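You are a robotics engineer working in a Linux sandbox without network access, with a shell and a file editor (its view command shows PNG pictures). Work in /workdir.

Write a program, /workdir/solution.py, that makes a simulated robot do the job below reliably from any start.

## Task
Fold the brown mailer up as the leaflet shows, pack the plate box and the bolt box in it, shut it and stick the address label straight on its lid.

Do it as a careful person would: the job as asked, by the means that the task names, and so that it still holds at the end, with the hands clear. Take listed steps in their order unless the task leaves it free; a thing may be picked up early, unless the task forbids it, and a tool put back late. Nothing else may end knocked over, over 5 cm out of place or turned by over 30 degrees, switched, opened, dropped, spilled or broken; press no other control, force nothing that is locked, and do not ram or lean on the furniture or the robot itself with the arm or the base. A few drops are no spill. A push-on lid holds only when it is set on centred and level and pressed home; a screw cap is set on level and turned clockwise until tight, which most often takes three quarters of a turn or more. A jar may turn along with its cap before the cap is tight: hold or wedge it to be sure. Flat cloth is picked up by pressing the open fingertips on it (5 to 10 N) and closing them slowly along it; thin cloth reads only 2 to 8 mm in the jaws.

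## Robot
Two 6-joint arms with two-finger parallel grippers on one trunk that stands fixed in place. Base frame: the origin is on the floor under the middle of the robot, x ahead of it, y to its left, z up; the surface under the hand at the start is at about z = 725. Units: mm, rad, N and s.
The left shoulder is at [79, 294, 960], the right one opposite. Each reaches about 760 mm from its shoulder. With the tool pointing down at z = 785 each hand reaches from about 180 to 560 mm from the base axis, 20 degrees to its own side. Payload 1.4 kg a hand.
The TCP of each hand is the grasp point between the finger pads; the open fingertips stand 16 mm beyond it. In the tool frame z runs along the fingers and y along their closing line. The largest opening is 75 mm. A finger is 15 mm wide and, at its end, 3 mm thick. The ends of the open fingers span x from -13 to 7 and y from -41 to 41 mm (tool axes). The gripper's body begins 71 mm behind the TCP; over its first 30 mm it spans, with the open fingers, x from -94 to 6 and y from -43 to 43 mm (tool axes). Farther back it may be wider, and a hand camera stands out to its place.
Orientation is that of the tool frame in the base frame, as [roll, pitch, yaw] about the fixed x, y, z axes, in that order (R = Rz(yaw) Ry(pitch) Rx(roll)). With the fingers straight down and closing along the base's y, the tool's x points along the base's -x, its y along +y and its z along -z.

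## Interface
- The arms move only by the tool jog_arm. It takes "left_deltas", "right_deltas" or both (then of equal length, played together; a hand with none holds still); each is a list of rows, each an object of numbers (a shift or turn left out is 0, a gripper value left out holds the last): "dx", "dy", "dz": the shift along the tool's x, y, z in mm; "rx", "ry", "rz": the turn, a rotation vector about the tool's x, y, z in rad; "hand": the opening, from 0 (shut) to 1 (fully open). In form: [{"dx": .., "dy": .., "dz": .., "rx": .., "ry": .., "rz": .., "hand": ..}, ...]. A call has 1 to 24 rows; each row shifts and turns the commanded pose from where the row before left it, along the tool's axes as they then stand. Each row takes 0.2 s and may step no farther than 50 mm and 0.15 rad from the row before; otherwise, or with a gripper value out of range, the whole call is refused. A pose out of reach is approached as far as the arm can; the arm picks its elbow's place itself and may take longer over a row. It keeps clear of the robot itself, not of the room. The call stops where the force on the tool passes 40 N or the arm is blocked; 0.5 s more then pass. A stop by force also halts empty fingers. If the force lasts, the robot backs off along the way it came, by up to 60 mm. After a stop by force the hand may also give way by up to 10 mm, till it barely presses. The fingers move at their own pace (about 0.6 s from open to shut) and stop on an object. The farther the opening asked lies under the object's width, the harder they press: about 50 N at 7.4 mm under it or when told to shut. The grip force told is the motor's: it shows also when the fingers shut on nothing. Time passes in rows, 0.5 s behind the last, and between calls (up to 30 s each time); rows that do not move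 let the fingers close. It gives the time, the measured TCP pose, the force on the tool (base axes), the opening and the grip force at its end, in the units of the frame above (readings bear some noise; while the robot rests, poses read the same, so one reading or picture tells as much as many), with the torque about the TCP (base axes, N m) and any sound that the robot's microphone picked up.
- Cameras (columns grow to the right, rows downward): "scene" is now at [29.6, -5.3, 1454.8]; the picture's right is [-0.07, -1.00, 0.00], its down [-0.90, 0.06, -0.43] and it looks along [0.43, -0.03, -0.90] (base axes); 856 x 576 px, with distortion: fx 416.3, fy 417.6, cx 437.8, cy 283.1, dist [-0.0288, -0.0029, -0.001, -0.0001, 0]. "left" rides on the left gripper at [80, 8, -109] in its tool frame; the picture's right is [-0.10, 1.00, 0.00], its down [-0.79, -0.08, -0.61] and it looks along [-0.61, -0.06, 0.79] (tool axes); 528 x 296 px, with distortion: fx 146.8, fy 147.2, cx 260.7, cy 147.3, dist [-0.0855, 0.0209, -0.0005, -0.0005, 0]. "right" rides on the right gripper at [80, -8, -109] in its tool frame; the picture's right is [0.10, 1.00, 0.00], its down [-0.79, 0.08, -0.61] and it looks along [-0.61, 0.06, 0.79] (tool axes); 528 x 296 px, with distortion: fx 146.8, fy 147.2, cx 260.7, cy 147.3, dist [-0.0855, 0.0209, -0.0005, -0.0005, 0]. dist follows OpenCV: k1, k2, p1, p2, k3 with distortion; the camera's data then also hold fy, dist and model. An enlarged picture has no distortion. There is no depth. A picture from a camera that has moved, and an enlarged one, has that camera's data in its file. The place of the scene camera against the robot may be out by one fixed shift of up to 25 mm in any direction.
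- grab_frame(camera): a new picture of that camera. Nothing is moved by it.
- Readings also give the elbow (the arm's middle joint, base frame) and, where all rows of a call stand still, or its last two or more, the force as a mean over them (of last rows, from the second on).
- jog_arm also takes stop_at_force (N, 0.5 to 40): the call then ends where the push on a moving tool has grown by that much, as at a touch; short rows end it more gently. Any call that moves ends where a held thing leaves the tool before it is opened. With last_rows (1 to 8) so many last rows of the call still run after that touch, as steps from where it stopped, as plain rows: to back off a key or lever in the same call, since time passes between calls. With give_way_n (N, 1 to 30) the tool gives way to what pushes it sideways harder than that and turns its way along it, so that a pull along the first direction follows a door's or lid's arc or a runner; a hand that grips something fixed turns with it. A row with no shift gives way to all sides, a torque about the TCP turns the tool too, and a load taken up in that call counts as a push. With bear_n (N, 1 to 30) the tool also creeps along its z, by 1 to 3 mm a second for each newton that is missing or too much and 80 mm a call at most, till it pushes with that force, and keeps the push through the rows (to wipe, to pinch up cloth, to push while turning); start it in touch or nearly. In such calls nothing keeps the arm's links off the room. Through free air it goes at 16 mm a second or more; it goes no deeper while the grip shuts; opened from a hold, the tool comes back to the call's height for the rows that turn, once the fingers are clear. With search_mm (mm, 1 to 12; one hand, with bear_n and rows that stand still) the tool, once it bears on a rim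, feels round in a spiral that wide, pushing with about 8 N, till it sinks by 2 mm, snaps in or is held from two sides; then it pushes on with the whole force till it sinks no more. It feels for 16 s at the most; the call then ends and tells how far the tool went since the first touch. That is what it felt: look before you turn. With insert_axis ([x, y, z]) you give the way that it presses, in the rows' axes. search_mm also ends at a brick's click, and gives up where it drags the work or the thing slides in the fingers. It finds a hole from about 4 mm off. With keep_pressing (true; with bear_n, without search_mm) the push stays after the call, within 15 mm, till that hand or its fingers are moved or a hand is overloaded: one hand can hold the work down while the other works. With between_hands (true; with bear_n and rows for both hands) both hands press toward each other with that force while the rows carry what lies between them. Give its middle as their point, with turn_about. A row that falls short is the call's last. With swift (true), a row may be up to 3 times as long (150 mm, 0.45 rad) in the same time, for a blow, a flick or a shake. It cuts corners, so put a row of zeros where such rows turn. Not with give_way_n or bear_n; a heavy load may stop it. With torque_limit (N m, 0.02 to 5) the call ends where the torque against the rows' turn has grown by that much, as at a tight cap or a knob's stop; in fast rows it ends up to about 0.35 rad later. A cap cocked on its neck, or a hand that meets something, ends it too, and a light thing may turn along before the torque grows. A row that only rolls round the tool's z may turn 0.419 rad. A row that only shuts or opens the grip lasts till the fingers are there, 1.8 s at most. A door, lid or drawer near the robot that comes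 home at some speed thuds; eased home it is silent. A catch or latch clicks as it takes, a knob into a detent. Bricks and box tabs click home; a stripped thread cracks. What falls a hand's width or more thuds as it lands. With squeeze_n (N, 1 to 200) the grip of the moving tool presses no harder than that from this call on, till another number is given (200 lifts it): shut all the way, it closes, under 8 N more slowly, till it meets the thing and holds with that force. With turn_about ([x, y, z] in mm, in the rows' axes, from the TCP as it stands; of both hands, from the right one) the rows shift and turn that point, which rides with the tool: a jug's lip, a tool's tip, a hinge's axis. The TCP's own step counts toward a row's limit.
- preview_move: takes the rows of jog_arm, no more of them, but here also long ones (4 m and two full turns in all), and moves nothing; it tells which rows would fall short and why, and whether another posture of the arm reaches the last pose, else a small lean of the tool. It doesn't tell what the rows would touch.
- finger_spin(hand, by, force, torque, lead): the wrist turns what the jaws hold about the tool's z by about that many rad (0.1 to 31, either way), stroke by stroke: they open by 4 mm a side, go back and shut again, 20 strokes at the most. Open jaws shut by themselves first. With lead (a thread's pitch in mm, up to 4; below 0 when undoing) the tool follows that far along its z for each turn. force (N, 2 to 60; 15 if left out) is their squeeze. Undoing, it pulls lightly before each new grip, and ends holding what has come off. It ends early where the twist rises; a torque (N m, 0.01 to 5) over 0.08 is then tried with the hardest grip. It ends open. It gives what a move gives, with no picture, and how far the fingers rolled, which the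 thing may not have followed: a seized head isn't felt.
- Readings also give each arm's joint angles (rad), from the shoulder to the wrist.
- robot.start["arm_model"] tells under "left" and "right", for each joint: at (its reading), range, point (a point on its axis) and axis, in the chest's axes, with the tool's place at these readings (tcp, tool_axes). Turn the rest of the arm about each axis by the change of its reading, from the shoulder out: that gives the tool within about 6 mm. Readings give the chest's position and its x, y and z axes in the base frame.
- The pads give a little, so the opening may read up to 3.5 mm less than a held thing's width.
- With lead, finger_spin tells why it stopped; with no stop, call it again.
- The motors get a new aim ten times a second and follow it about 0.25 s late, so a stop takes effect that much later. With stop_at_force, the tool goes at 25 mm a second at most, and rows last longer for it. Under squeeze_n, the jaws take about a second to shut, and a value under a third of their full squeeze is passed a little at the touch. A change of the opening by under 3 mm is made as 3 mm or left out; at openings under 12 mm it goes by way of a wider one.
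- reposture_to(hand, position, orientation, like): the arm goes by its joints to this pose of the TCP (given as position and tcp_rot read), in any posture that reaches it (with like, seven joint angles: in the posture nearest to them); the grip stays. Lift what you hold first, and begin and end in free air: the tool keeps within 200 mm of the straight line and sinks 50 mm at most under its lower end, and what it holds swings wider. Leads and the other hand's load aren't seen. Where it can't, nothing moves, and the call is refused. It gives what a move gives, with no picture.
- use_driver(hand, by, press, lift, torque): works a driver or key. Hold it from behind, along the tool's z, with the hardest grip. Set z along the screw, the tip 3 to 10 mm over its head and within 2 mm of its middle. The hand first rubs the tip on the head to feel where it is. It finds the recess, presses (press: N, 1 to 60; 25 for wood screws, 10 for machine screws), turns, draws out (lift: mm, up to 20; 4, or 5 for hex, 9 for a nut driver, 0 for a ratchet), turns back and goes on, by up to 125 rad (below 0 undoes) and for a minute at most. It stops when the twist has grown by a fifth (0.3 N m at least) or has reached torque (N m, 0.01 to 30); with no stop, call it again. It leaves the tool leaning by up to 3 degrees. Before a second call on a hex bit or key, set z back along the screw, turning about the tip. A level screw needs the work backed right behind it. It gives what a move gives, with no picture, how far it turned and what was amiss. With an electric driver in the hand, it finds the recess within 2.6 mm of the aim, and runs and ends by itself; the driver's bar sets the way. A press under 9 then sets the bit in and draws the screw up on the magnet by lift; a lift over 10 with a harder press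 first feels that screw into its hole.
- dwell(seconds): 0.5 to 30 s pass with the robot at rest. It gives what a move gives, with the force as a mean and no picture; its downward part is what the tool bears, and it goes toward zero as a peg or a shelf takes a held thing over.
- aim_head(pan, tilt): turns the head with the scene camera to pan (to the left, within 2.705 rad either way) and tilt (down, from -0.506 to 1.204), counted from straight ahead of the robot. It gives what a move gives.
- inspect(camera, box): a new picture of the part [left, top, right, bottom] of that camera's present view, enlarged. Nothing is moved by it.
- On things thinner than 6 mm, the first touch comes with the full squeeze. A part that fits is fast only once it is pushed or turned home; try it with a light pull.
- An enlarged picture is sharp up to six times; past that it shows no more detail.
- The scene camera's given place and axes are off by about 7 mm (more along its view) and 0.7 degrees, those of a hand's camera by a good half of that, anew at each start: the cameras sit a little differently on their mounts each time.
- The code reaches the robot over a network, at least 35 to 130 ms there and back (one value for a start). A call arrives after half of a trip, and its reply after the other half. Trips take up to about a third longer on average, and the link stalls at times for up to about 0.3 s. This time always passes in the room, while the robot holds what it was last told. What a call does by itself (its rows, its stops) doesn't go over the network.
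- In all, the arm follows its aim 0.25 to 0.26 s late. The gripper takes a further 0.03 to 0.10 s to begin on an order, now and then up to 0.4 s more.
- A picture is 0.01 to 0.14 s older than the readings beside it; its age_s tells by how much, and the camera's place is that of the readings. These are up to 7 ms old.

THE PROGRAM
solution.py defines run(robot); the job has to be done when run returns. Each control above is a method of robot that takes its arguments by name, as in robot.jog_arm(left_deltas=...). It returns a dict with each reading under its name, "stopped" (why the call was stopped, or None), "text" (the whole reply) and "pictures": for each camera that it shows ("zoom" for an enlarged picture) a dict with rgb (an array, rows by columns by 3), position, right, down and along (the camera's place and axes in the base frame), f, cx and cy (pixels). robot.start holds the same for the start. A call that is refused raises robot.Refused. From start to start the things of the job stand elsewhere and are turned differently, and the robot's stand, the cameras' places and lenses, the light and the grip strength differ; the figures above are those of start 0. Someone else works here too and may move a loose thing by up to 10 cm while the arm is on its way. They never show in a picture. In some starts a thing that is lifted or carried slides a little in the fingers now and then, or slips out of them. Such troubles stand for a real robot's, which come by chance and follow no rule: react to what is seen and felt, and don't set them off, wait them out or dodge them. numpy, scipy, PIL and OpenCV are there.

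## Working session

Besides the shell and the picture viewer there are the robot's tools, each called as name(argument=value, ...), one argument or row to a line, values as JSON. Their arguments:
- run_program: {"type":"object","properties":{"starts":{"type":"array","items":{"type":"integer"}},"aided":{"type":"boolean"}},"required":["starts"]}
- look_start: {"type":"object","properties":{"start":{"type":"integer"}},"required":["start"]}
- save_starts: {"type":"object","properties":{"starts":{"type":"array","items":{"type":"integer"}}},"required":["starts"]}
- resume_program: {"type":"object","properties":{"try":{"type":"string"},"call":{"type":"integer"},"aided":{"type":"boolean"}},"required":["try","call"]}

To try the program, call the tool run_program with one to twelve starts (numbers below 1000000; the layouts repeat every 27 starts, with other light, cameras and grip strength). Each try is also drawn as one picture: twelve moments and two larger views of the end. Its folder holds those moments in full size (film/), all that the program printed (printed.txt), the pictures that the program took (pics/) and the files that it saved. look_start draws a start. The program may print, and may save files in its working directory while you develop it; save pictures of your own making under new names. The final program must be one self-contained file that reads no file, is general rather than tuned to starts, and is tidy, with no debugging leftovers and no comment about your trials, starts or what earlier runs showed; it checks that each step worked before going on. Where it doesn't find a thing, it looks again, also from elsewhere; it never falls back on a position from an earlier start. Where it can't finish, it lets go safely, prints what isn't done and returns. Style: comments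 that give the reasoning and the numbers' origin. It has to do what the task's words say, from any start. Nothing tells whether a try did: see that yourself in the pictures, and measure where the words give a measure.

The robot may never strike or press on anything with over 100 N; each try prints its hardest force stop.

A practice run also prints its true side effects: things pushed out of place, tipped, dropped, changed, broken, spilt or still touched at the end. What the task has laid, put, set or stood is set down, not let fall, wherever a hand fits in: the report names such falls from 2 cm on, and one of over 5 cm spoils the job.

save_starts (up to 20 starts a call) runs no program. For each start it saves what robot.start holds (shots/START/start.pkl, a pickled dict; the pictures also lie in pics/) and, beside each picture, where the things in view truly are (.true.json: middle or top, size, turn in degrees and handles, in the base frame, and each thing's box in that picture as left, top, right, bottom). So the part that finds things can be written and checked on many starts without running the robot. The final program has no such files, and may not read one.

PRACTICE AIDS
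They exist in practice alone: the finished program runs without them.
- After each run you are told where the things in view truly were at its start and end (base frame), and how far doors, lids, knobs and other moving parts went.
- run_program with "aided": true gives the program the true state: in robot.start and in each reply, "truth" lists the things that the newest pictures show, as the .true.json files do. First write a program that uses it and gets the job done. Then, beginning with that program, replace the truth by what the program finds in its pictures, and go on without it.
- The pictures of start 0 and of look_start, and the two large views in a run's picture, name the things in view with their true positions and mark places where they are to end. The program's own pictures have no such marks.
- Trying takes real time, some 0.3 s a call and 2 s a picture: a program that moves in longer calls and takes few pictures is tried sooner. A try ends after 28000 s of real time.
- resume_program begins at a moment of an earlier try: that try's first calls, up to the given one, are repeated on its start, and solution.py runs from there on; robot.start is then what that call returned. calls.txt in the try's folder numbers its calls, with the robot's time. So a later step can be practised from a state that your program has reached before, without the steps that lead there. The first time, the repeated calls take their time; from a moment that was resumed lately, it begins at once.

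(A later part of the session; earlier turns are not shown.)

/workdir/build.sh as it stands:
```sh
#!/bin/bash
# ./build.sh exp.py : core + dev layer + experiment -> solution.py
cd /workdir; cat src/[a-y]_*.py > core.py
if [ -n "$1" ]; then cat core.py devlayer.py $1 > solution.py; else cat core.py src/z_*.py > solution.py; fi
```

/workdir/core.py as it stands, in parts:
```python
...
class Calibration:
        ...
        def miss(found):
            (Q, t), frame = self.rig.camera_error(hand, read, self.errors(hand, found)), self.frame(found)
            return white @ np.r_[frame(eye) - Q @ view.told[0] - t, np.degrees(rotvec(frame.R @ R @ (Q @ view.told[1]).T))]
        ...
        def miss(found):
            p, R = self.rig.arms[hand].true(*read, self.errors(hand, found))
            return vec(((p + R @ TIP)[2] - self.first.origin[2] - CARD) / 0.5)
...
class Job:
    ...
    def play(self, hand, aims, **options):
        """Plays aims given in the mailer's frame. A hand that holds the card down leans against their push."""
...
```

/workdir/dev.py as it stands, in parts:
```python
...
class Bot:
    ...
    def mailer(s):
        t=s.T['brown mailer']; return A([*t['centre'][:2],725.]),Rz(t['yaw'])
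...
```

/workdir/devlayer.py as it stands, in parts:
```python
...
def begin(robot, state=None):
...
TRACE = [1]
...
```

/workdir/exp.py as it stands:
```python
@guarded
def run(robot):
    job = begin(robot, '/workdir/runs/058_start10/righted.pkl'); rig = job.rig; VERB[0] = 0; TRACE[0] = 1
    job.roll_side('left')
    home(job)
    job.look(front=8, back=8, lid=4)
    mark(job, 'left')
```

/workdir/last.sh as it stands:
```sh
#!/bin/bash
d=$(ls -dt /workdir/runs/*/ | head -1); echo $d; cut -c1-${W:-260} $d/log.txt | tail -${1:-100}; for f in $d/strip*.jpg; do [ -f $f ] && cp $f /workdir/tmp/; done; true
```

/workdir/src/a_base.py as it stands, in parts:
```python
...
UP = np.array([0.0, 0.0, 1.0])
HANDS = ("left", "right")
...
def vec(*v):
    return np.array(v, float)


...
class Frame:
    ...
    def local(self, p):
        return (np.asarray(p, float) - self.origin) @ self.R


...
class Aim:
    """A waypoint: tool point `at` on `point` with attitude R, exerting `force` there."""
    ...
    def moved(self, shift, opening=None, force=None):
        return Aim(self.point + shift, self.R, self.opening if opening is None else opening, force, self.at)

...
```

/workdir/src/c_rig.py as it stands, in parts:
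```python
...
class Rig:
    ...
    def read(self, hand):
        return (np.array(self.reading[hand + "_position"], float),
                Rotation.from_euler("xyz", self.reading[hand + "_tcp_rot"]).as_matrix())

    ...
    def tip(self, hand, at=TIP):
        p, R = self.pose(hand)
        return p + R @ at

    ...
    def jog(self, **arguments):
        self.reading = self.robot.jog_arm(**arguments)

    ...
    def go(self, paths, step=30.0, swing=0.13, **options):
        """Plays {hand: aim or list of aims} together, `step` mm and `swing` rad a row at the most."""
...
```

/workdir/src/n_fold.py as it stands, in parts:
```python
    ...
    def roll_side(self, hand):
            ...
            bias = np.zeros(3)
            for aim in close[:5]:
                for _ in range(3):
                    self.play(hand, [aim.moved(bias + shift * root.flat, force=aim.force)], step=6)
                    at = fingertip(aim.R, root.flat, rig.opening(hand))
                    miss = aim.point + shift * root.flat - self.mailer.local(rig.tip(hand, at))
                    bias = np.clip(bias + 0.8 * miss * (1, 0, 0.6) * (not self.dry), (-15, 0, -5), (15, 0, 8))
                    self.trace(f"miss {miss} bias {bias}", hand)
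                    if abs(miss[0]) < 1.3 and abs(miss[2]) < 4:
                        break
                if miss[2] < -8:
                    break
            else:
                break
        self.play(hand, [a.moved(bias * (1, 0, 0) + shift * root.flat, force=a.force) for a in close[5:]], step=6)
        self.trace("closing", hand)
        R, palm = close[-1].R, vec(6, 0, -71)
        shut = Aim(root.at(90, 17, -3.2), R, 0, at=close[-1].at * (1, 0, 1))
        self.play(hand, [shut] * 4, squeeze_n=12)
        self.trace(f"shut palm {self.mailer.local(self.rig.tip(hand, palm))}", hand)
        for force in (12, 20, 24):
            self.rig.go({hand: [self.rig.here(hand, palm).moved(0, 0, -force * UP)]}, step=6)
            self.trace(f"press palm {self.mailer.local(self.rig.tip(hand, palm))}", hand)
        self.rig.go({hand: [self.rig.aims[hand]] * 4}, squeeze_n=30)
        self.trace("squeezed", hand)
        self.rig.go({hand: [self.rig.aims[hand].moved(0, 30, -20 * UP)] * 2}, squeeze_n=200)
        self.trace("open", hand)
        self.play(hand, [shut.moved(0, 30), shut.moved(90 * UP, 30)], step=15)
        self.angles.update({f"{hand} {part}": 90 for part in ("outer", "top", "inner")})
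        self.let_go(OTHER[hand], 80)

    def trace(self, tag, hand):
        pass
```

View /workdir/runs/061_start10/strip1.jpg

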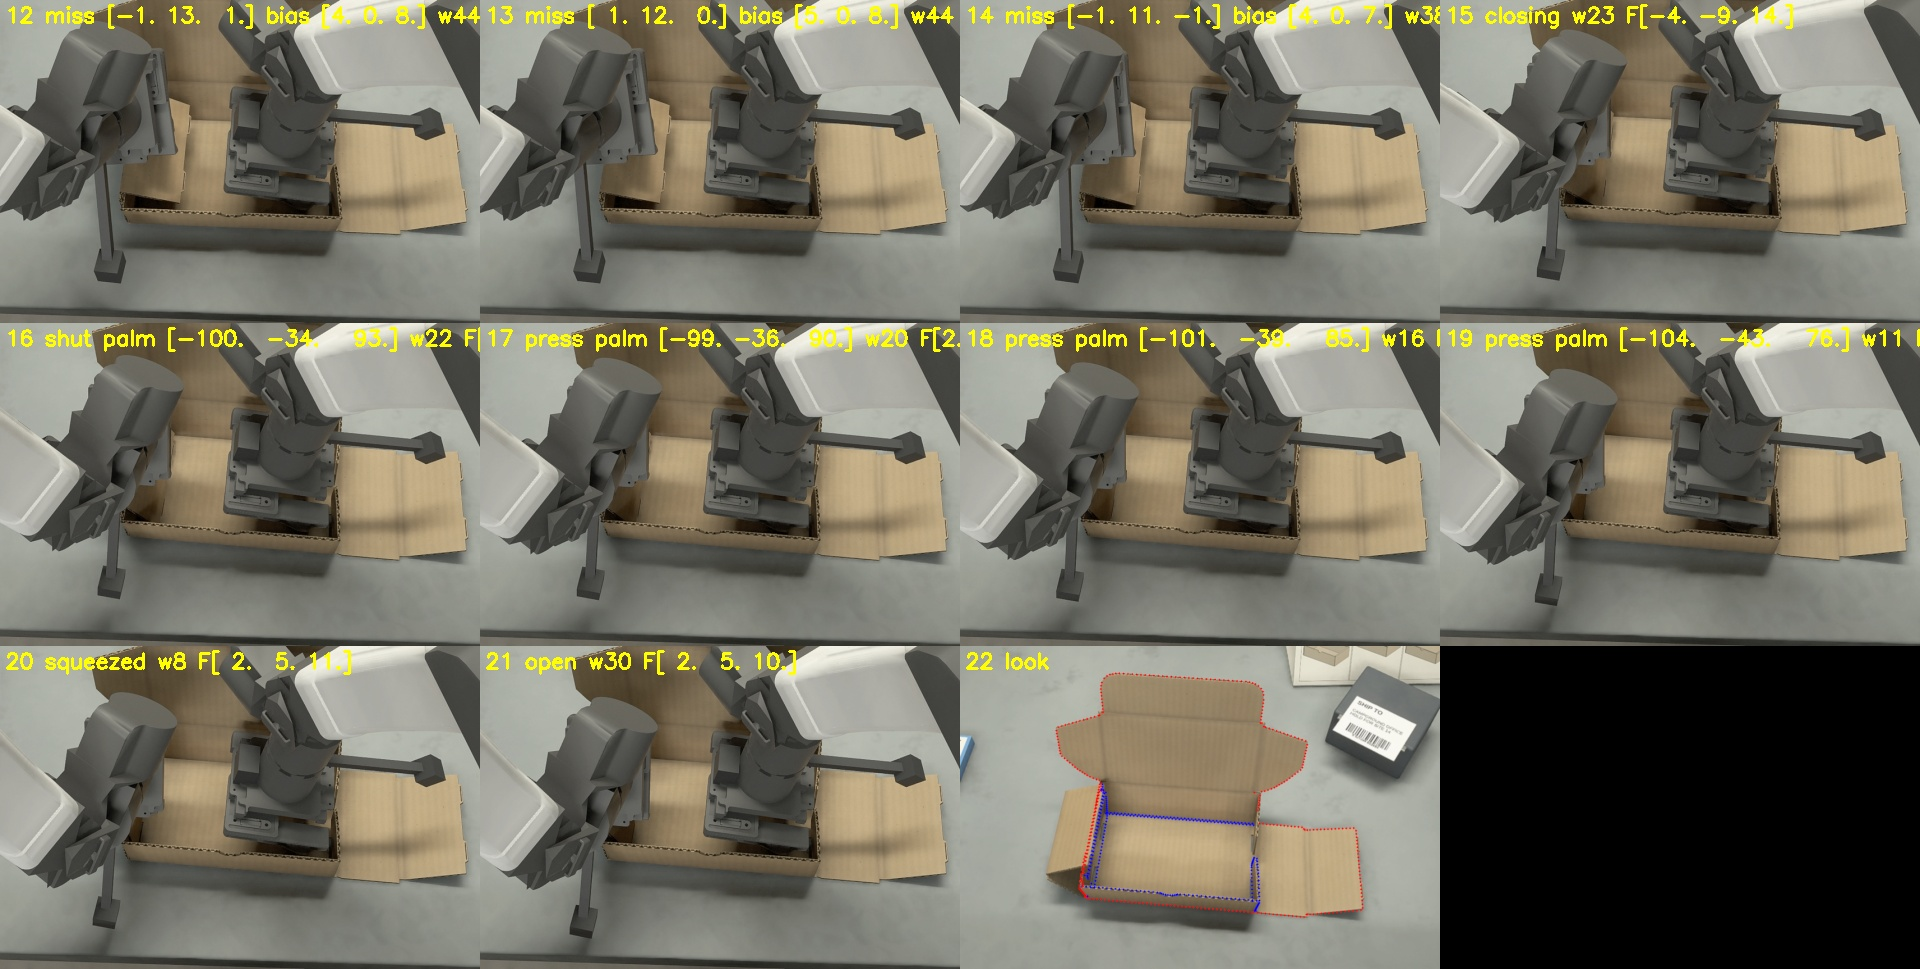

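```bash
cd /workdir && python3 - <<'EOF'
s=open('src/n_fold.py').read()
a=s.index('        self.play(hand, [shut] * 4, squeeze_n=12)'); b=s.index('        self.rig.go({hand: [self.rig.aims[hand]] * 4}, squeeze_n=30)')
s=s[:a]+'''        self.play(hand, [shut.moved(0, 13, -8 * UP)] * 2)
        self.trace(f"shut palm {self.mailer.local(self.rig.tip(hand, palm))}", hand)
        for force in (16, 22, 26, 28, 30):
            here = self.rig.tip(hand, palm)
            self.rig.go({hand: [Aim(here, self.mailer.R @ R, 13, -force * UP, palm)]}, step=6)
            self.trace(f"press palm {self.mailer.local(self.rig.tip(hand, palm))}", hand)
'''+s[b:]
s=s.replace("self.rig.go({hand: [self.rig.aims[hand]] * 4}, squeeze_n=30)","self.rig.go({hand: [self.rig.aims[hand].moved(0, 0, -30 * UP)] * 4}, squeeze_n=30)")
s=s.replace("if abs(miss[0]) < 1.3 and abs(miss[2]) < 4:","if abs(miss[0]) < 1.6 and miss[2] > -4:")
open('src/n_fold.py','w').write(s)
EOF
./build.sh exp.py && python3 dry.py 10 'WARN|holder|attempt [0-9][0-9]|pusher' | uniq
```

```text
   holder right free 15 at [ 70. -10.   3.] z [ -2.   0. -10.] x [10. -0. -2.]
   travel right attempt 10 free 17 need 16
WARN travel:939 right margin 0.05 cmd 0.04 gap 256
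WARN roll_side:1250 left margin 0.63 cmd 0.07 gap 94
WARN roll_side:1250 left margin 0.63 cmd 0.02 gap 95
WARN roll_side:1250 left margin 0.63 cmd -0.04 gap 97
WARN roll_side:1252 left margin 0.63 cmd -0.04 gap 97
dry ok 28 calls 64 s; cpu 1.9
```

resume_program(
  try="058_start10",
  call=267,
  aided=true,
)

```text
start 10: the program ran to its end; ended at 664 s after 57 calls; force stops 0; side effects: none; picture: runs/062_start10/film.png
truly, at the start (base frame, mm): brown mailer middle [394.0, 21.0, 726.0], turned -90.0 degrees; plate box middle [336.0, 366.0, 735.0], turned -179.0 degrees; brown mailer inside top [398.0, 21.0, 728.0], turned -90.0 degrees; bolt box middle [536.0, 351.0, 734.0], turned 176.0 degrees; address label middle [570.0, -256.0, 800.0], turned -124.0 degrees; brown mailer left inner wall middle [394.0, 230.0, 726.0], turned to 0.0 degrees (shut 90.0, open 0.0); brown mailer left wall top middle [394.0, 196.0, 726.0], turned to 0.0 degrees (shut 90.0, open 0.0); brown mailer left outer wall middle [394.0, 161.0, 726.0], turned to 0.0 degrees (shut 90.0, open 0.0); brown mailer right front ear middle [302.0, -111.0, 726.0], turned to -0.0 degrees (shut 90.0, open 0.0); brown mailer front wall middle [301.0, 21.0, 726.0], turned to 0.0 degrees (shut 90.0, open 0.0); brown mailer left front ear middle [302.0, 153.0, 726.0], turned to -0.0 degrees (shut 90.0, open 0.0); brown mailer left back ear middle [486.0, 153.0, 726.0], turned to 0.0 degrees (shut 90.0, open 0.0); brown mailer right outer wall middle [394.0, -119.0, 726.0], turned to 0.0 degrees (shut 90.0, open 0.0); brown mailer right wall top middle [393.0, -154.0, 726.0], turned to 0.0 degrees (shut 90.0, open 0.0); brown mailer right inner wall middle [393.0, -188.0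, 726.0], turned to 0.0 degrees (shut 90.0, open 0.0); brown mailer right back ear middle [485.0, -112.0, 726.0], turned to 0.0 degrees (shut 90.0, open 0.0)
truly, at the end (base frame, mm): brown mailer middle [396.0, 15.0, 726.0], turned -92.0 degrees; plate box middle [336.0, 366.0, 735.0], turned -179.0 degrees; brown mailer inside top [400.0, 15.0, 728.0], turned -92.0 degrees; bolt box middle [536.0, 351.0, 734.0], turned 176.0 degrees; address label middle [570.0, -256.0, 800.0], turned -124.0 degrees; brown mailer left wall top middle [402.0, 162.0, 780.0], turned to 38.7 degrees (shut 90.0, open 0.0); brown mailer right inner wall middle [388.0, -192.0, 739.0], turned to 20.6 degrees (shut 90.0, open 0.0); brown mailer left inner wall middle [401.0, 132.0, 792.0], turned to 71.9 degrees (shut 90.0, open 0.0); brown mailer left lid wing middle [484.0, 132.0, 849.0], turned to 6.1 degrees (shut 90.0, open 0.0); brown mailer left outer wall middle [401.0, 143.0, 751.0], turned to 51.8 degrees (shut 90.0, open 0.0); brown mailer left front ear middle [360.0, 122.0, 761.0], turned to 87.8 degrees (shut 90.0, open 0.0); brown mailer right wall top middle [390.0, -160.0, 727.0], turned to 0.6 degrees (shut 90.0, open 0.0); brown mailer right lid wing middle [477.0, -109.0, 848.0], turned to 0.0 degrees (shut 90.0, open 0.0); brown mailer left back ear middle [441.0, 119.0, 762.0], turned to 87.7 degrees (shut 90.0, open 0.0); brown mailer right outer wall middle [391.0, -125.0, 727.0], turned to 0.4 degrees (shut 90.0, open 0.0); brown mailer right front ear middle [352.0, -87.0, 761.0], turned to 93.8 degrees (shut 90.0, open 0.0)
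truly, parts that move: brown mailer left inner wall turns from 90 (shut) to 0 (open) degrees: 0 at the start, 0 to 125.9 on the way, 71.9 at the end; brown mailer left wall top turns from 90 (shut) to 0 (open) degrees: 0 at the start, 0 to 69.7 on the way, 38.7 at the end; brown mailer left outer wall turns from 90 (shut) to 0 (open) degrees: 0 at the start, 0 to 90.9 on the way, 51.8 at the end; brown mailer right front ear turns from 90 (shut) to 0 (open) degrees: -0 at the start, -0 to 93.8 on the way, 93.8 at the end; brown mailer front wall turns from 90 (shut) to 0 (open) degrees: 0 at the start, 0 to 83.2 on the way, 79.5 at the end; brown mailer left front ear turns from 90 (shut) to 0 (open) degrees: -0 at the start, -0 to 93.3 on the way, 87.8 at the end; brown mailer left back ear turns from 90 (shut) to 0 (open) degrees: 0 at the start, 0 to 92.9 on the way, 87.7 at the end; brown mailer right outer wall turns from 90 (shut) to 0 (open) degrees: 0 at the start, 0 to 0.5 on the way, 0.4 at the end
```

```bash
cd /workdir && W=200 ./last.sh 14 | grep -v travel | sed 's/Rbe=93 Rfe=94//; s/Lwing=6//; s/SNAP//; s/|.*//'; tail -25 runs/062_start10/calls.txt | cut -c1-150
```

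```text
/workdir/runs/062_start10/
 15 634s press palm [-101.  -41.   92.] w15 F[-0. -1. 13.]: Lbe=90 Lfe=90 Linner=124 Louter=90 Ltop=41   front=81 
637s stopped in row 5 (left hand): the held thing left the tool; the commanded pose is now the measured one
638s stopped in row 2 (left hand): the held thing left the tool; the commanded pose is now the measured one
 16 642s press palm [-104.  -55.   72.] w12 F[2. 4. 8.]: Lbe=90 Lfe=90 Linner=122 Louter=90 Ltop=54  back=82 front=82 
 17 644s press palm [-105.  -59.   68.] w12 F[ 3.  1. 26.]: Lbe=90 Lfe=90 Linner=118 Louter=90 Ltop=58  back=82 front=82 
 18 645s press palm [-105.  -61.   65.] w12 F[ 0.  1. 25.]: Lbe=90 Lfe=90 Linner=113 Louter=90 Ltop=64  back=83 front=83 
 19 646s press palm [-104.  -62.   64.] w12 F[ 1. -0. 27.]: Lbe=90 Lfe=90 Linner=110 Louter=90 Ltop=67  back=83 front=83 
 20 648s squeezed w9 F[-1.  1. 27.]: Lbe=90 Lfe=90 Linner=110 Louter=90 Ltop=70  back=83 front=83 
 21 650s open w30 F[ 2. -1. 19.]: Lbe=90 Lfe=90 Linner=109 Louter=90 Ltop=70  back=83 front=83 
   look share 0.67 moved [1. 3.] -1.5 front=79~0.4 back=79~0.8 left front ear=90~1.5 left back ear=92~1.5 left wing=8~1.2 left outer=91~0.9 left top=90~1.1 left inner=90~1.1 right front ear=94~0.6 rig
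      true Lbe=88 Lfe=88 Linner=72 Louter=52 Ltop=39  Rfe=94 Rinner=21 
MARK left call 57 (+267)
300 631.3 s jog_arm
301 631.4 s inspect
302 632.9 s jog_arm
303 633.0 s inspect
304 634.5 s jog_arm
305 634.6 s inspect
306 636.9 s jog_arm
307 637.6 s jog_arm
308 642.0 s jog_arm
309 642.1 s inspect
310 644.0 s jog_arm
311 644.1 s inspect
312 645.4 s jog_arm
313 645.5 s inspect
314 646.5 s jog_arm
315 646.7 s inspect
316 648.3 s jog_arm
317 648.5 s inspect
318 649.7 s jog_arm
319 649.8 s inspect
320 653.6 s jog_arm
321 656.4 s jog_arm
322 659.7 s jog_arm
323 663.5 s jog_arm
324 663.7 s inspect
```

```bash
cd /workdir && cat > exp.py <<'EOF'
@guarded
def run(robot):
    job = begin(robot, '/workdir/runs/058_start10/righted.pkl'); rig = job.rig; TRACE[0] = 1
    palm = vec(6, 0, -71)
    for h in HANDS: rig.commanded[h] = rig.read(h)
    for k in range(9):
        R = rig.read('left')[1]
        d = R.T @ vec(1.0, 0, -3)
        rig.jog(left_deltas=[dict(dx=d[0], dy=d[1], dz=d[2], hand=13 / 75)], squeeze_n=200)
        job.trace(f"palm {job.mailer.local(rig.tip('left', palm))} tip {job.mailer.local(rig.tip('left'))}", 'left')
        if rig.reading['stopped']: break
EOF
./build.sh exp.py
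```

```text
(no output)
```

resume_program(
  try="062_start10",
  call=314,
  aided=true,
)

```text
start 10: the program ran to its end; ended at 649 s after 5 calls; force stops 0; side effects: kit box is still touched; kit box left side is still touched; kit box left inner is still touched; kit box left roll is still touched; picture: runs/063_start10/film.png
truly, at the start (base frame, mm): brown mailer middle [394.0, 21.0, 726.0], turned -90.0 degrees; plate box middle [336.0, 366.0, 735.0], turned -179.0 degrees; brown mailer inside top [398.0, 21.0, 728.0], turned -90.0 degrees; bolt box middle [536.0, 351.0, 734.0], turned 176.0 degrees; address label middle [570.0, -256.0, 800.0], turned -124.0 degrees; brown mailer left inner wall middle [394.0, 230.0, 726.0], turned to 0.0 degrees (shut 90.0, open 0.0); brown mailer left wall top middle [394.0, 196.0, 726.0], turned to 0.0 degrees (shut 90.0, open 0.0); brown mailer left outer wall middle [394.0, 161.0, 726.0], turned to 0.0 degrees (shut 90.0, open 0.0); brown mailer right front ear middle [302.0, -111.0, 726.0], turned to -0.0 degrees (shut 90.0, open 0.0); brown mailer front wall middle [301.0, 21.0, 726.0], turned to 0.0 degrees (shut 90.0, open 0.0); brown mailer left front ear middle [302.0, 153.0, 726.0], turned to -0.0 degrees (shut 90.0, open 0.0); brown mailer left back ear middle [486.0, 153.0, 726.0], turned to 0.0 degrees (shut 90.0, open 0.0); brown mailer right outer wall middle [394.0, -119.0, 726.0], turned to 0.0 degrees (shut 90.0, open 0.0); brown mailer right wall top middle [393.0, -154.0, 726.0], turned to 0.0 degrees (shut 90.0, open 0.0); brown mailer right inner wall middle [393.0, -188.0, 726.0], turned to 0.0 degrees (shut 90.0, open 0.0); brown mailer right back ear middle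 [485.0, -112.0, 726.0], turned to 0.0 degrees (shut 90.0, open 0.0)
truly, at the end (base frame, mm): brown mailer middle [397.0, 15.0, 726.0], turned -92.0 degrees; plate box middle [336.0, 366.0, 735.0], turned -179.0 degrees; brown mailer inside top [401.0, 14.0, 728.0], turned -92.0 degrees; bolt box middle [536.0, 351.0, 734.0], turned 176.0 degrees; address label middle [570.0, -256.0, 800.0], turned -124.0 degrees; brown mailer left inner wall middle [401.0, 115.0, 761.0], turned to 109.5 degrees (shut 90.0, open 0.0); brown mailer left outer wall middle [401.0, 123.0, 758.0], turned to 90.0 degrees (shut 90.0, open 0.0); brown mailer left wall top middle [401.0, 119.0, 791.0], turned to 67.3 degrees (shut 90.0, open 0.0); brown mailer left back ear middle [439.0, 118.0, 760.0], turned to 89.8 degrees (shut 90.0, open 0.0); brown mailer left front ear middle [363.0, 121.0, 760.0], turned to 89.7 degrees (shut 90.0, open 0.0); brown mailer right front ear middle [354.0, -87.0, 760.0], turned to 93.8 degrees (shut 90.0, open 0.0); brown mailer right back ear middle [430.0, -90.0, 760.0], turned to 93.3 degrees (shut 90.0, open 0.0); brown mailer right outer wall middle [391.0, -125.0, 727.0], turned to 0.4 degrees (shut 90.0, open 0.0); brown mailer front wall middle [331.0, 17.0, 758.0], turned to 83.0 degrees (shut 90.0, open 0.0); brown mailer right wall top middle [389.0, -160.0, 727.0], turned to 0.6 degrees (shut 90.0, open 0.0); brown mailer back wall middle [462.0, 12.0, 758.0], turned to 83.0 degrees (shut 90.0, open 0.0)
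truly, parts that move: brown mailer left inner wall turns from 90 (shut) to 0 (open) degrees: 0 at the start, 0 to 125.9 on the way, 109.5 at the end; brown mailer left wall top turns from 90 (shut) to 0 (open) degrees: 0 at the start, 0 to 69.5 on the way, 67.3 at the end; brown mailer left outer wall turns from 90 (shut) to 0 (open) degrees: 0 at the start, 0 to 90.9 on the way, 90 at the end; brown mailer right front ear turns from 90 (shut) to 0 (open) degrees: -0 at the start, -0 to 93.8 on the way, 93.8 at the end; brown mailer front wall turns from 90 (shut) to 0 (open) degrees: 0 at the start, 0 to 83.1 on the way, 83 at the end; brown mailer left front ear turns from 90 (shut) to 0 (open) degrees: -0 at the start, -0 to 93.3 on the way, 89.7 at the end; brown mailer left back ear turns from 90 (shut) to 0 (open) degrees: 0 at the start, 0 to 92.9 on the way, 89.8 at the end; brown mailer right outer wall turns from 90 (shut) to 0 (open) degrees: 0 at the start, 0 to 0.5 on the way, 0.4 at the end
```

```bash
cd /workdir && W=420 ./last.sh 14 | grep -v travel | sed 's/Rbe=93 Rfe=94//; s/Lwing=6//; s/SNAP//; s/|.*//'
```

```text
/workdir/runs/063_start10/
 0 647s palm [-105.  -61.   63.] tip [-104.    6.    8.] w12 F[ 1. -2. 31.]: Lbe=90 Lfe=90 Linner=108 Louter=90 Ltop=70  back=83 front=83 
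649s stops so far: 1 stopped in row 1 (left hand): the arm was blocked (hand on something outside); the commanded pose is now the measured one
 1 649s palm [-102.  -54.   73.] tip [-102.   17.   22.] w12 F[-1.  0.  7.]: Lbe=90 Lfe=90 Linner=110 Louter=90 Ltop=67  back=83 front=83 
```

```bash
cd /workdir && for r in 052 053 055; do grep -E "(front|back)=1[1-4][0-9]" runs/${r}_start10/log.txt | cut -c1-170; done; python3 - <<'EOF'
import json,glob
f=sorted(glob.glob('/workdir/runs/063_start10/pics/*'))
print(f[:6])
import pickle
d=pickle.load(open('/workdir/runs/058_start10/righted.pkl','rb'))
for n in ('brown mailer left inner wall','brown mailer left front ear','brown mailer','brown mailer inside'): print(d['truth'][n])
EOF
```

```text
SNAP 6 178s miss [-0.  1. -0.] bias [4. 5. 4.]: front=119 | [415.0, 15.0, 726.0] yaw -91 tilt 0
SNAP 7 179s miss [-1.  2. -2.] bias [4. 6. 3.]: front=134 | [415.0, 15.0, 726.0] yaw -91 tilt 0
SNAP 8 180s miss [-1.  5. -4.] bias [ 3. 11. -0.]: Lfe=-4 Rfe=-4 front=137 | [415.0, 15.0, 726.0] yaw -91 tilt 0
SNAP 9 189s held: Lfe=-5 Rfe=-5 front=137 | [415.0, 15.0, 726.0] yaw -91 tilt 0
SNAP 9 181s miss [-1.  1.  1.] bias [ -4. -10.  -3.] w40 F[ 0. -5.  2.]: front=124 | [415.0, 15.0, 726.0] yaw -90 tilt 0
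SNAP 10 182s miss [-1.  5. -2.] bias [-5. -6. -4.] w40 F[ 0. -4.  5.]: front=135 | [415.0, 15.0, 726.0] yaw -90 tilt 0
['/workdir/runs/063_start10/pics/369_scene.json', '/workdir/runs/063_start10/pics/369_scene.png', '/workdir/runs/063_start10/pics/370_zoom.json', '/workdir/runs/063_start10/pics/370_zoom.png', '/workdir/runs/063_start10/pics/372_zoom.json', '/workdir/runs/063_start10/pics/372_zoom.png']
{'name': 'brown mailer left inner wall', 'centre': [396.0, 224.0, 735.0], 'handles': [[396.0, 247.0, 742.0]], 'moves': 'turns', 'axis': [1.0, -0.01, 0.0], 'pivot': [396.0, 194.0, 727.0], 'now': 15.9, 'shut_open': [90.0, 0.0]}
{'name': 'brown mailer left front ear', 'centre': [355.0, 122.0, 761.0], 'handles': [[377.0, 122.0, 761.0]], 'moves': 'turns', 'axis': [0.18, 0.0, -0.98], 'pivot': [327.0, 122.0, 758.0], 'now': 89.8, 'shut_open': [90.0, 0.0]}
{'name': 'brown mailer', 'centre': [393.0, 16.0, 726.0], 'size': [216.0, 123.0, 3.0], 'yaw': -91.0, 'tilt': 0, 'foot_top_z': [725.0, 728.0]}
{'name': 'brown mailer inside', 'top': [397.0, 16.0, 728.0], 'size': [172.0, 96.0], 'yaw': -91.0}
```

```bash
cd /workdir && ls && wc -l src/*.py devlayer.py exp.py && cat src/n_fold.py
```

```text
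__pycache__
build.sh
core.py
dev.py
devlayer.py
dry.py
exp.py
last.sh
maps.py
old
pics
runs
shots
solution.py
src
start0
t1.py
t2.py
t3.py
t4.py
t5.py
tmp
vis.py
  251 src/a_base.py
  102 src/b_mailer.py
  122 src/c_rig.py
  301 src/d_see.py
  244 src/m_job.py
  241 src/n_fold.py
  154 devlayer.py
   11 exp.py
 1426 total

    def pry(self, hand, hinge, length, side, rolls, lean=35):
        """Raises a flat flap: one fingertip stands just inside its crease, the other squeezes its cut
        edge, and the hand rolls about the first. The first hold on the edge is only as deep as the card is
        thick; once the flap stays up a little, the finger takes it again from lower down."""
        rig, R, wide = self.rig, hinge.astride(90 - 2.3, side, lean), min(length + 14, OPEN)
        inner = lambda opening: fingertip(R, -hinge.flat, opening)
        stand = Aim(hinge.at(0, -8, -CARD / 2), R, wide, at=inner(wide))
        self.travel(hand, stand.moved(25 * UP).placed(self.mailer))
        self.play(hand, [stand.moved(6 * UP)], step=8)
        miss = (stand.point - self.mailer.local(rig.tip(hand, stand.at))) * (1 - UP)
        both = Aim(stand.tcp + R @ inner(0) + miss, R, wide, at=inner(0))
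        self.play(hand, [both.moved(3 * UP), both, both.moved(0, force=-10 * UP)], step=8)
        push, axis = -23 * UP, self.mailer.R @ np.cross(hinge.flat, hinge.raised)
        for _ in range(2):
            rig.go({hand: rig.here(hand, inner(0.6 * wide)).moved(0, force=push)}, step=8)
        rig.go({hand: [rig.aims[hand].moved(0, 0, push)] * 3}, squeeze_n=14)
        pivot = rig.here(hand, inner(rig.opening(hand)))
        rolled = lambda angle, opening, width: Aim(pivot.point, turn(axis * np.radians(angle)) @ pivot.R, opening, push, inner(width))
        for k, roll in enumerate(rolls):
            width = rig.opening(hand)
            rig.go({hand: [rolled(a, 0, width) for a in np.linspace(k, roll, 8)]}, swing=0.06)
            self.trace("rolled", hand)
            rig.go({hand: [rolled(roll, wide, wide)] * 3}, squeeze_n=200)
            if k + 1 < len(rolls):
                rig.go({hand: [rolled(a, wide, wide) for a in np.linspace(roll, 1, 4)]}, swing=0.1)
                rig.go({hand: [rolled(1, 0, length + 8)] * 3}, squeeze_n=14)
                self.trace("again", hand)
        last = rig.aims[hand]
        rig.go({hand: [last.moved(0), last.moved(25 * UP - 10 * self.mailer.R @ hinge.flat)]}, step=12)
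        self.trace("off", hand)

    def track(self, hand, aims, stride=2, **options):
        """Plays pushes a few at a time, each time making up for how far the soft arm has fallen short.
        That is done along the push only: friction ties the finger to the card in the other ways."""
        bias = 0.0
        for k in range(0, len(aims), stride):
            part = aims[k:k + stride]
            self.play(hand, [a.moved(bias * unit(a.force), force=a.force) for a in part], **options)
            miss = part[-1].point - self.mailer.local(self.rig.tip(hand, part[-1].at))
            bias = np.clip(bias + 0.7 * miss @ unit(part[-1].force) * (not self.dry), -20, 20)
            self.trace(f"miss {miss} bias {bias:.0f}", hand)

    def start_side(self, hand):
        self.pry(hand, crease(f"{hand} inner", {}), 61, vec(0, 1, 0), (26, 44), 28)
        self.angles.update({f"{hand} top": 10, f"{hand} inner": 10})

    def fold_front(self, hand, over=142):
        s = SIDE[hand]
        side = vec(-s, 0, 0)
        self.pry(hand, crease("front", {}, x=s * 45), 62, side, (26, 46))
        self.angles["front"] = 25
        hinge = crease("front", {}, x=s * 70)

        def finger(point, attack, force=None):
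            R = hinge.astride(attack, side, 38)
            return Aim(point, R, 40, force, fingertip(R, hinge.flat, 40))
        entry = [finger(hinge.at(0, r, -z), 60) for r, z in ((76, 36), (72, 8), (52, 8))]
        arc = [finger(hinge.at(a, np.interp(a, (20, 60), (52, 45)), np.interp(a, (20, 60), (12, 2.5))), np.interp(a, (50, 130), (60, 90)),
                      np.interp(a, (25, 50), (2, 6)) * hinge.normal(a)) for a in np.linspace(32, over, 14)]
        self.travel(hand, entry[0].placed(self.mailer))
        self.hold(OTHER[hand], self.holder(OTHER[hand], (-100, 100, 0, 58), lambda x, y: abs(x + s * 30) + 2 * y, entry + arc[::2], [{"front": a} for a in (90, 120, over)]))
        self.play(hand, entry, step=10)
        self.track(hand, arc, step=10)
        self.rig.wait(8)
        self.play(hand, [a.moved(0) for a in arc[:3:-1]] + [arc[4].moved(vec(0, -10, 50))], step=15)
        self.angles["front"] = 81
        self.let_go(OTHER[hand])

    def fold_back(self, hand, over=142):
        s = SIDE[hand]
        self.pry(hand, crease(f"{hand} wing", {}, y=198), 54.5, vec(0, 1, 0), (26, 44))
        self.angles[f"{hand} wing"] = 20

        def grip(angle, force=0.0, opening=0, radius=22, under=None):
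            lean, bend = np.interp(angle, (0, 20, 85, 125), (14, 10, -22, -27)), np.interp(angle, (70, 142), (24, -10))
            wall, wing = crease("back", {}), crease(f"{hand} wing", {"back": angle}, y=192)
            R = wing.astride(bend, wall.along(angle), lean)
            point = wing.at(bend, radius, 2) if under is None else wing.at(0, radius, -under)
            return Aim(point, R, opening, force * wall.normal(angle), fingertip(R, -wing.normal(bend), opening))
        entry = [grip(0, 0, 50, 76, 30), grip(0, 0, 50, 68, 4), grip(0, 0, 50, 24, 4)]
        arc = lambda a, b, c: [grip(t, np.interp(t, (a, b), (0.3, 2.6))) for t in np.linspace(a, c, int((c - a) / 8) + 1)]
        first, second = arc(3, 20, 84), arc(46, 84, over)
        self.travel(hand, entry[0].placed(self.mailer))
        self.hold(OTHER[hand], self.holder(OTHER[hand], BASE, lambda x, y: abs(x) - 2 * y, first[::2], [{**self.angles, "back": a} for a in (70, 86)]))
        self.play(hand, entry, step=10)
        self.trace("entered", hand)
        self.play(hand, [grip(0, 0, w, 24, 5) for w in (40, 30, 20, 10, 7)], step=10)
        self.play(hand, [grip(0, 0, 0, 24, 6)] * 3, squeeze_n=12)
        self.trace("pinched", hand)
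        self.track(hand, first, step=12)
        self.play(hand, [grip(a) for a in (74, 64, 54, 44)], step=20)
        self.let_go(OTHER[hand], 70)
        self.angles["back"] = 44
        flap = (110, 168, -58, 58) if s < 0 else (-168, -110, -58, 58)
        self.hold(OTHER[hand], self.holder(OTHER[hand], flap, lambda x, y: abs(x), second[::2], [{**self.angles, "back": a} for a in (90, 110, 125, over)]))
        self.trace("swapped", hand)
        self.track(hand, second, step=12)
        self.rig.wait(8)
        self.play(hand, [grip(a) for a in np.linspace(over, 82, 7)], step=20)
        self.play(hand, [grip(82).moved(0, 30)] * 2, squeeze_n=200)
        self.trace("open", hand)
        last = grip(82)
        self.play(hand, [last.moved(-60 * last.R[:, 2], 30)], step=15)
        self.angles["back"] = 81
        self.let_go(OTHER[hand])

    def pusher(self, hand, stations):
        """Aims for a shut fingertip at each station (point, push, the card's shape there; mailer frame).
        Of all chains of attitudes, it takes the one that keeps best clear of card, things and joint limits."""
        rig, R = self.rig, self.mailer.R @ ATTITUDES
        other, links, total = rig.balls(OTHER[hand]), [], None
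        for k, (point, push, shape) in enumerate(stations):
            tree = cKDTree(np.vstack([self.mailer(card_points(shape)), *self.things.values()]))
            # Neither edge of the triangular finger may pass through the card.
            edges = np.vstack([R @ edge for edge in (vec(0, 0, -1), unit(vec(-1, 0, -1)))])
            crossed = Card(self.mailer, shape).cast(self.mailer(point), edges).min(1).reshape(2, -1).min(0) < 100
            cost = np.where(crossed, np.inf, 0.0)
            # The first station must also be open to a hand that comes in along its fingers.
            for back in (0,) if k else (0, 25, 55):
                tcp = self.mailer(point) - np.einsum("nij,nj->ni", R, leading(ATTITUDES, push)) - back * R[..., 2]
                margin = rig.margin(hand, tcp, R)
                cost += np.where(margin > 0.08, (40 * np.maximum(0.35 - margin, 0)) ** 2, np.inf)
                good = np.isfinite(cost)
                centres, radii = balls = arm_balls(rig.arms[hand], tcp[good], R[good], 0)
                free = np.minimum(tree.query(centres, distance_upper_bound=70)[0], centres[..., 2] - self.table) - radii
                # The farther a part is from the fingertip, the less sure its place.
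                need = np.minimum(0.35 * (np.linalg.norm(centres - self.mailer(point), axis=-1) - 10), 25)
                cost[good] += (np.maximum(need - free, 0) ** 2 * 8 / (np.maximum(need, 0) + 3)).max(1) + np.maximum(45 - gap(balls, other), 0) ** 2
            if k:
                ways = total + SWING_COST
                links.append(ways.argmin(1))
                cost += ways.min(1)
            total = cost
        chain = [total.argmin()]
        for link in links[::-1]:
            chain.insert(0, link[chain[0]])
        self.note(f"pusher cost {total.min():.0f}", *[f"{np.degrees(np.arctan2(*R[1::-1, 2])):.0f}/{np.degrees(np.arccos(-R[2, 2])):.0f}/{np.degrees(np.arctan2(*R[1::-1, 0])):.0f}" for R in ATTITUDES[chain]])
        return [Aim(point, R, 0, push, leading(R, push)) for (point, push, _), R in zip(stations, ATTITUDES[chain])]

    def push_flap(self, hand, name, over, rest, spot, force, seconds=5):
        """Pushes the standing flap `name` to the angle `over` by a finger on `spot` (panel, x, y), keeps it
        there till the crease has set, and backs out. It should spring back to `rest`."""
        def station(angle, behind, force):
            shape = {**self.angles, name: angle}
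            point, normal = outside(shape, *spot, behind)
            return point, force * normal, shape
        start = self.angles.get(name, 0)
        angles = np.linspace(start + 5, over, int((over - start) / 14) + 2)
        first, *arc = self.pusher(hand, [station(start, 18, 1e-3)] + [station(a, 0, force) for a in angles])
        clear = first.moved(-55 * first.R[:, 2])
        self.travel(hand, clear.placed(self.mailer))
        self.play(hand, [first], step=15)
        self.track(hand, arc, 3, step=12)
        self.rig.wait(seconds)
        self.play(hand, [a.moved(0) for a in arc[::-1]] + [first, clear], step=25)
        self.angles[name] = rest
        self.trace("done", hand)

    def hold_flap(self, hand):
        flap = (110, 168, -58, 58) if SIDE[hand] > 0 else (-168, -110, -58, 58)
        self.hold(hand, self.holder(hand, flap, lambda x, y: abs(x)), 20)

    def fold_ear(self, hand, wall):
        name = f"{hand} {wall} ear"
        self.push_flap(hand, name, 158, 90, (name, SIDE[hand] * 149, 86 if wall == "back" else -86), 1.0)

    def right_wall(self, hand, wall):
        spot = (f"{hand} wing", SIDE[hand] * 128, 195) if wall == "back" else ("front", SIDE[hand] * 70, -108)
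        self.push_flap(hand, wall, 96, 79, spot, 1.0 if wall == "back" else 3.0, 1)

    def roll_side(self, hand):
        rig, side, root = self.rig, vec(0, 1, 0), crease(f"{hand} outer", {}, y=29)

        def shape(up, over):
            top = np.interp(over, (0, 40, 125, 180), (0, 10, 10, 60))
            return {**self.angles, f"{hand} outer": up, f"{hand} top": top, f"{hand} inner": over - top}

        def finger(point, attack, opening, force=None, lean=30):
            R = root.astride(attack, side, lean)
            return Aim(point, R, opening, force, fingertip(R, root.normal(attack), opening))

        def on_wall(up, over, radius, behind=1.0):
            return outside(shape(up, over), f"{hand} inner", SIDE[hand] * (177.4 + radius), 29, behind)

        def pushing(up, over, attack, force, opening, radius=50, behind=1.0, lean=30):
            point, normal = on_wall(up, over, radius, behind)
            return finger(point, attack, opening, force * normal, lean)

        def closing(over):
            """The outer fingertip on the outer wall, with the inner one where it bends the inner wall to `over`."""
            attack, point = np.interp(over, (90, 135, 160), (66, 84, 90)), on_wall(88, over, np.interp(over, (85, 140), (51, 43)))[0]
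            opening = ((root.at(88, 42, CARD / 2) - point) @ root.flat) / sin(attack) - 1
            inner = finger(point, attack, opening, lean=48)
            at = fingertip(inner.R, root.flat, opening)
            return Aim(inner.tcp + inner.R @ at, inner.R, opening, np.interp(over, (110, 170), (-4, 0)) * UP, at)
        entry = [finger(root.at(0, r, -z), 48, 0) for r, z in ((150, 40), (141, 6), (120, 6))]
        lift = [pushing(up, np.interp(up, (0, 25), (24, 40)), 50, 1.8, np.interp(up, (35, 75), (0, OPEN)), 51, np.interp(up, (0, 35), (12, 1)))
                for up in np.linspace(4, 84, 12)]
        bend = [pushing(87, over, attack, 3, OPEN, lean=lean) for over, attack, lean in ((46, 52, 33), (58, 57, 38), (70, 62, 43), (82, 66, 48))]
        close = [closing(over) for over in (88, 100, 110, 120, 130, 142, 155, 168)]
        self.travel(hand, entry[0].placed(self.mailer))
        self.hold(OTHER[hand], self.holder(OTHER[hand], BASE, lambda x, y: abs(x + 30 * SIDE[hand]) + abs(y), (lift + bend + close)[::2], [shape(90, 90)]), 22)
        self.play(hand, entry, step=10)
        self.track(hand, lift, 4, step=12)
        self.track(hand, bend, step=10)
        for shift in (0, 3, -3, 6, -6):
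            bias = np.zeros(3)
            for aim in close[:5]:
                for _ in range(3):
                    self.play(hand, [aim.moved(bias + shift * root.flat, force=aim.force)], step=6)
                    at = fingertip(aim.R, root.flat, rig.opening(hand))
                    miss = aim.point + shift * root.flat - self.mailer.local(rig.tip(hand, at))
                    bias = np.clip(bias + 0.8 * miss * (1, 0, 0.6) * (not self.dry), (-15, 0, -5), (15, 0, 8))
                    self.trace(f"miss {miss} bias {bias}", hand)
                    if abs(miss[0]) < 1.6 and miss[2] > -4:
                        break
                if miss[2] < -8:
                    break
            else:
                break
        self.play(hand, [a.moved(bias * (1, 0, 0) + shift * root.flat, force=a.force) for a in close[5:]], step=6)
        self.trace("closing", hand)
        R, palm = close[-1].R, vec(6, 0, -71)
        shut = Aim(root.at(90, 17, -3.2), R, 0, at=close[-1].at * (1, 0, 1))
        self.play(hand, [shut.moved(0, 13, -8 * UP)] * 2)
        self.trace(f"shut palm {self.mailer.local(self.rig.tip(hand, palm))}", hand)
        for force in (16, 22, 26, 28, 30):
            here = self.rig.tip(hand, palm)
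            self.rig.go({hand: [Aim(here, self.mailer.R @ R, 13, -force * UP, palm)]}, step=6)
            self.trace(f"press palm {self.mailer.local(self.rig.tip(hand, palm))}", hand)
        self.rig.go({hand: [self.rig.aims[hand].moved(0, 0, -30 * UP)] * 4}, squeeze_n=30)
        self.trace("squeezed", hand)
        self.rig.go({hand: [self.rig.aims[hand].moved(0, 30, -20 * UP)] * 2}, squeeze_n=200)
        self.trace("open", hand)
        self.play(hand, [shut.moved(0, 30), shut.moved(90 * UP, 30)], step=15)
        self.angles.update({f"{hand} {part}": 90 for part in ("outer", "top", "inner")})
        self.let_go(OTHER[hand], 80)

    def trace(self, tag, hand):
        pass
```

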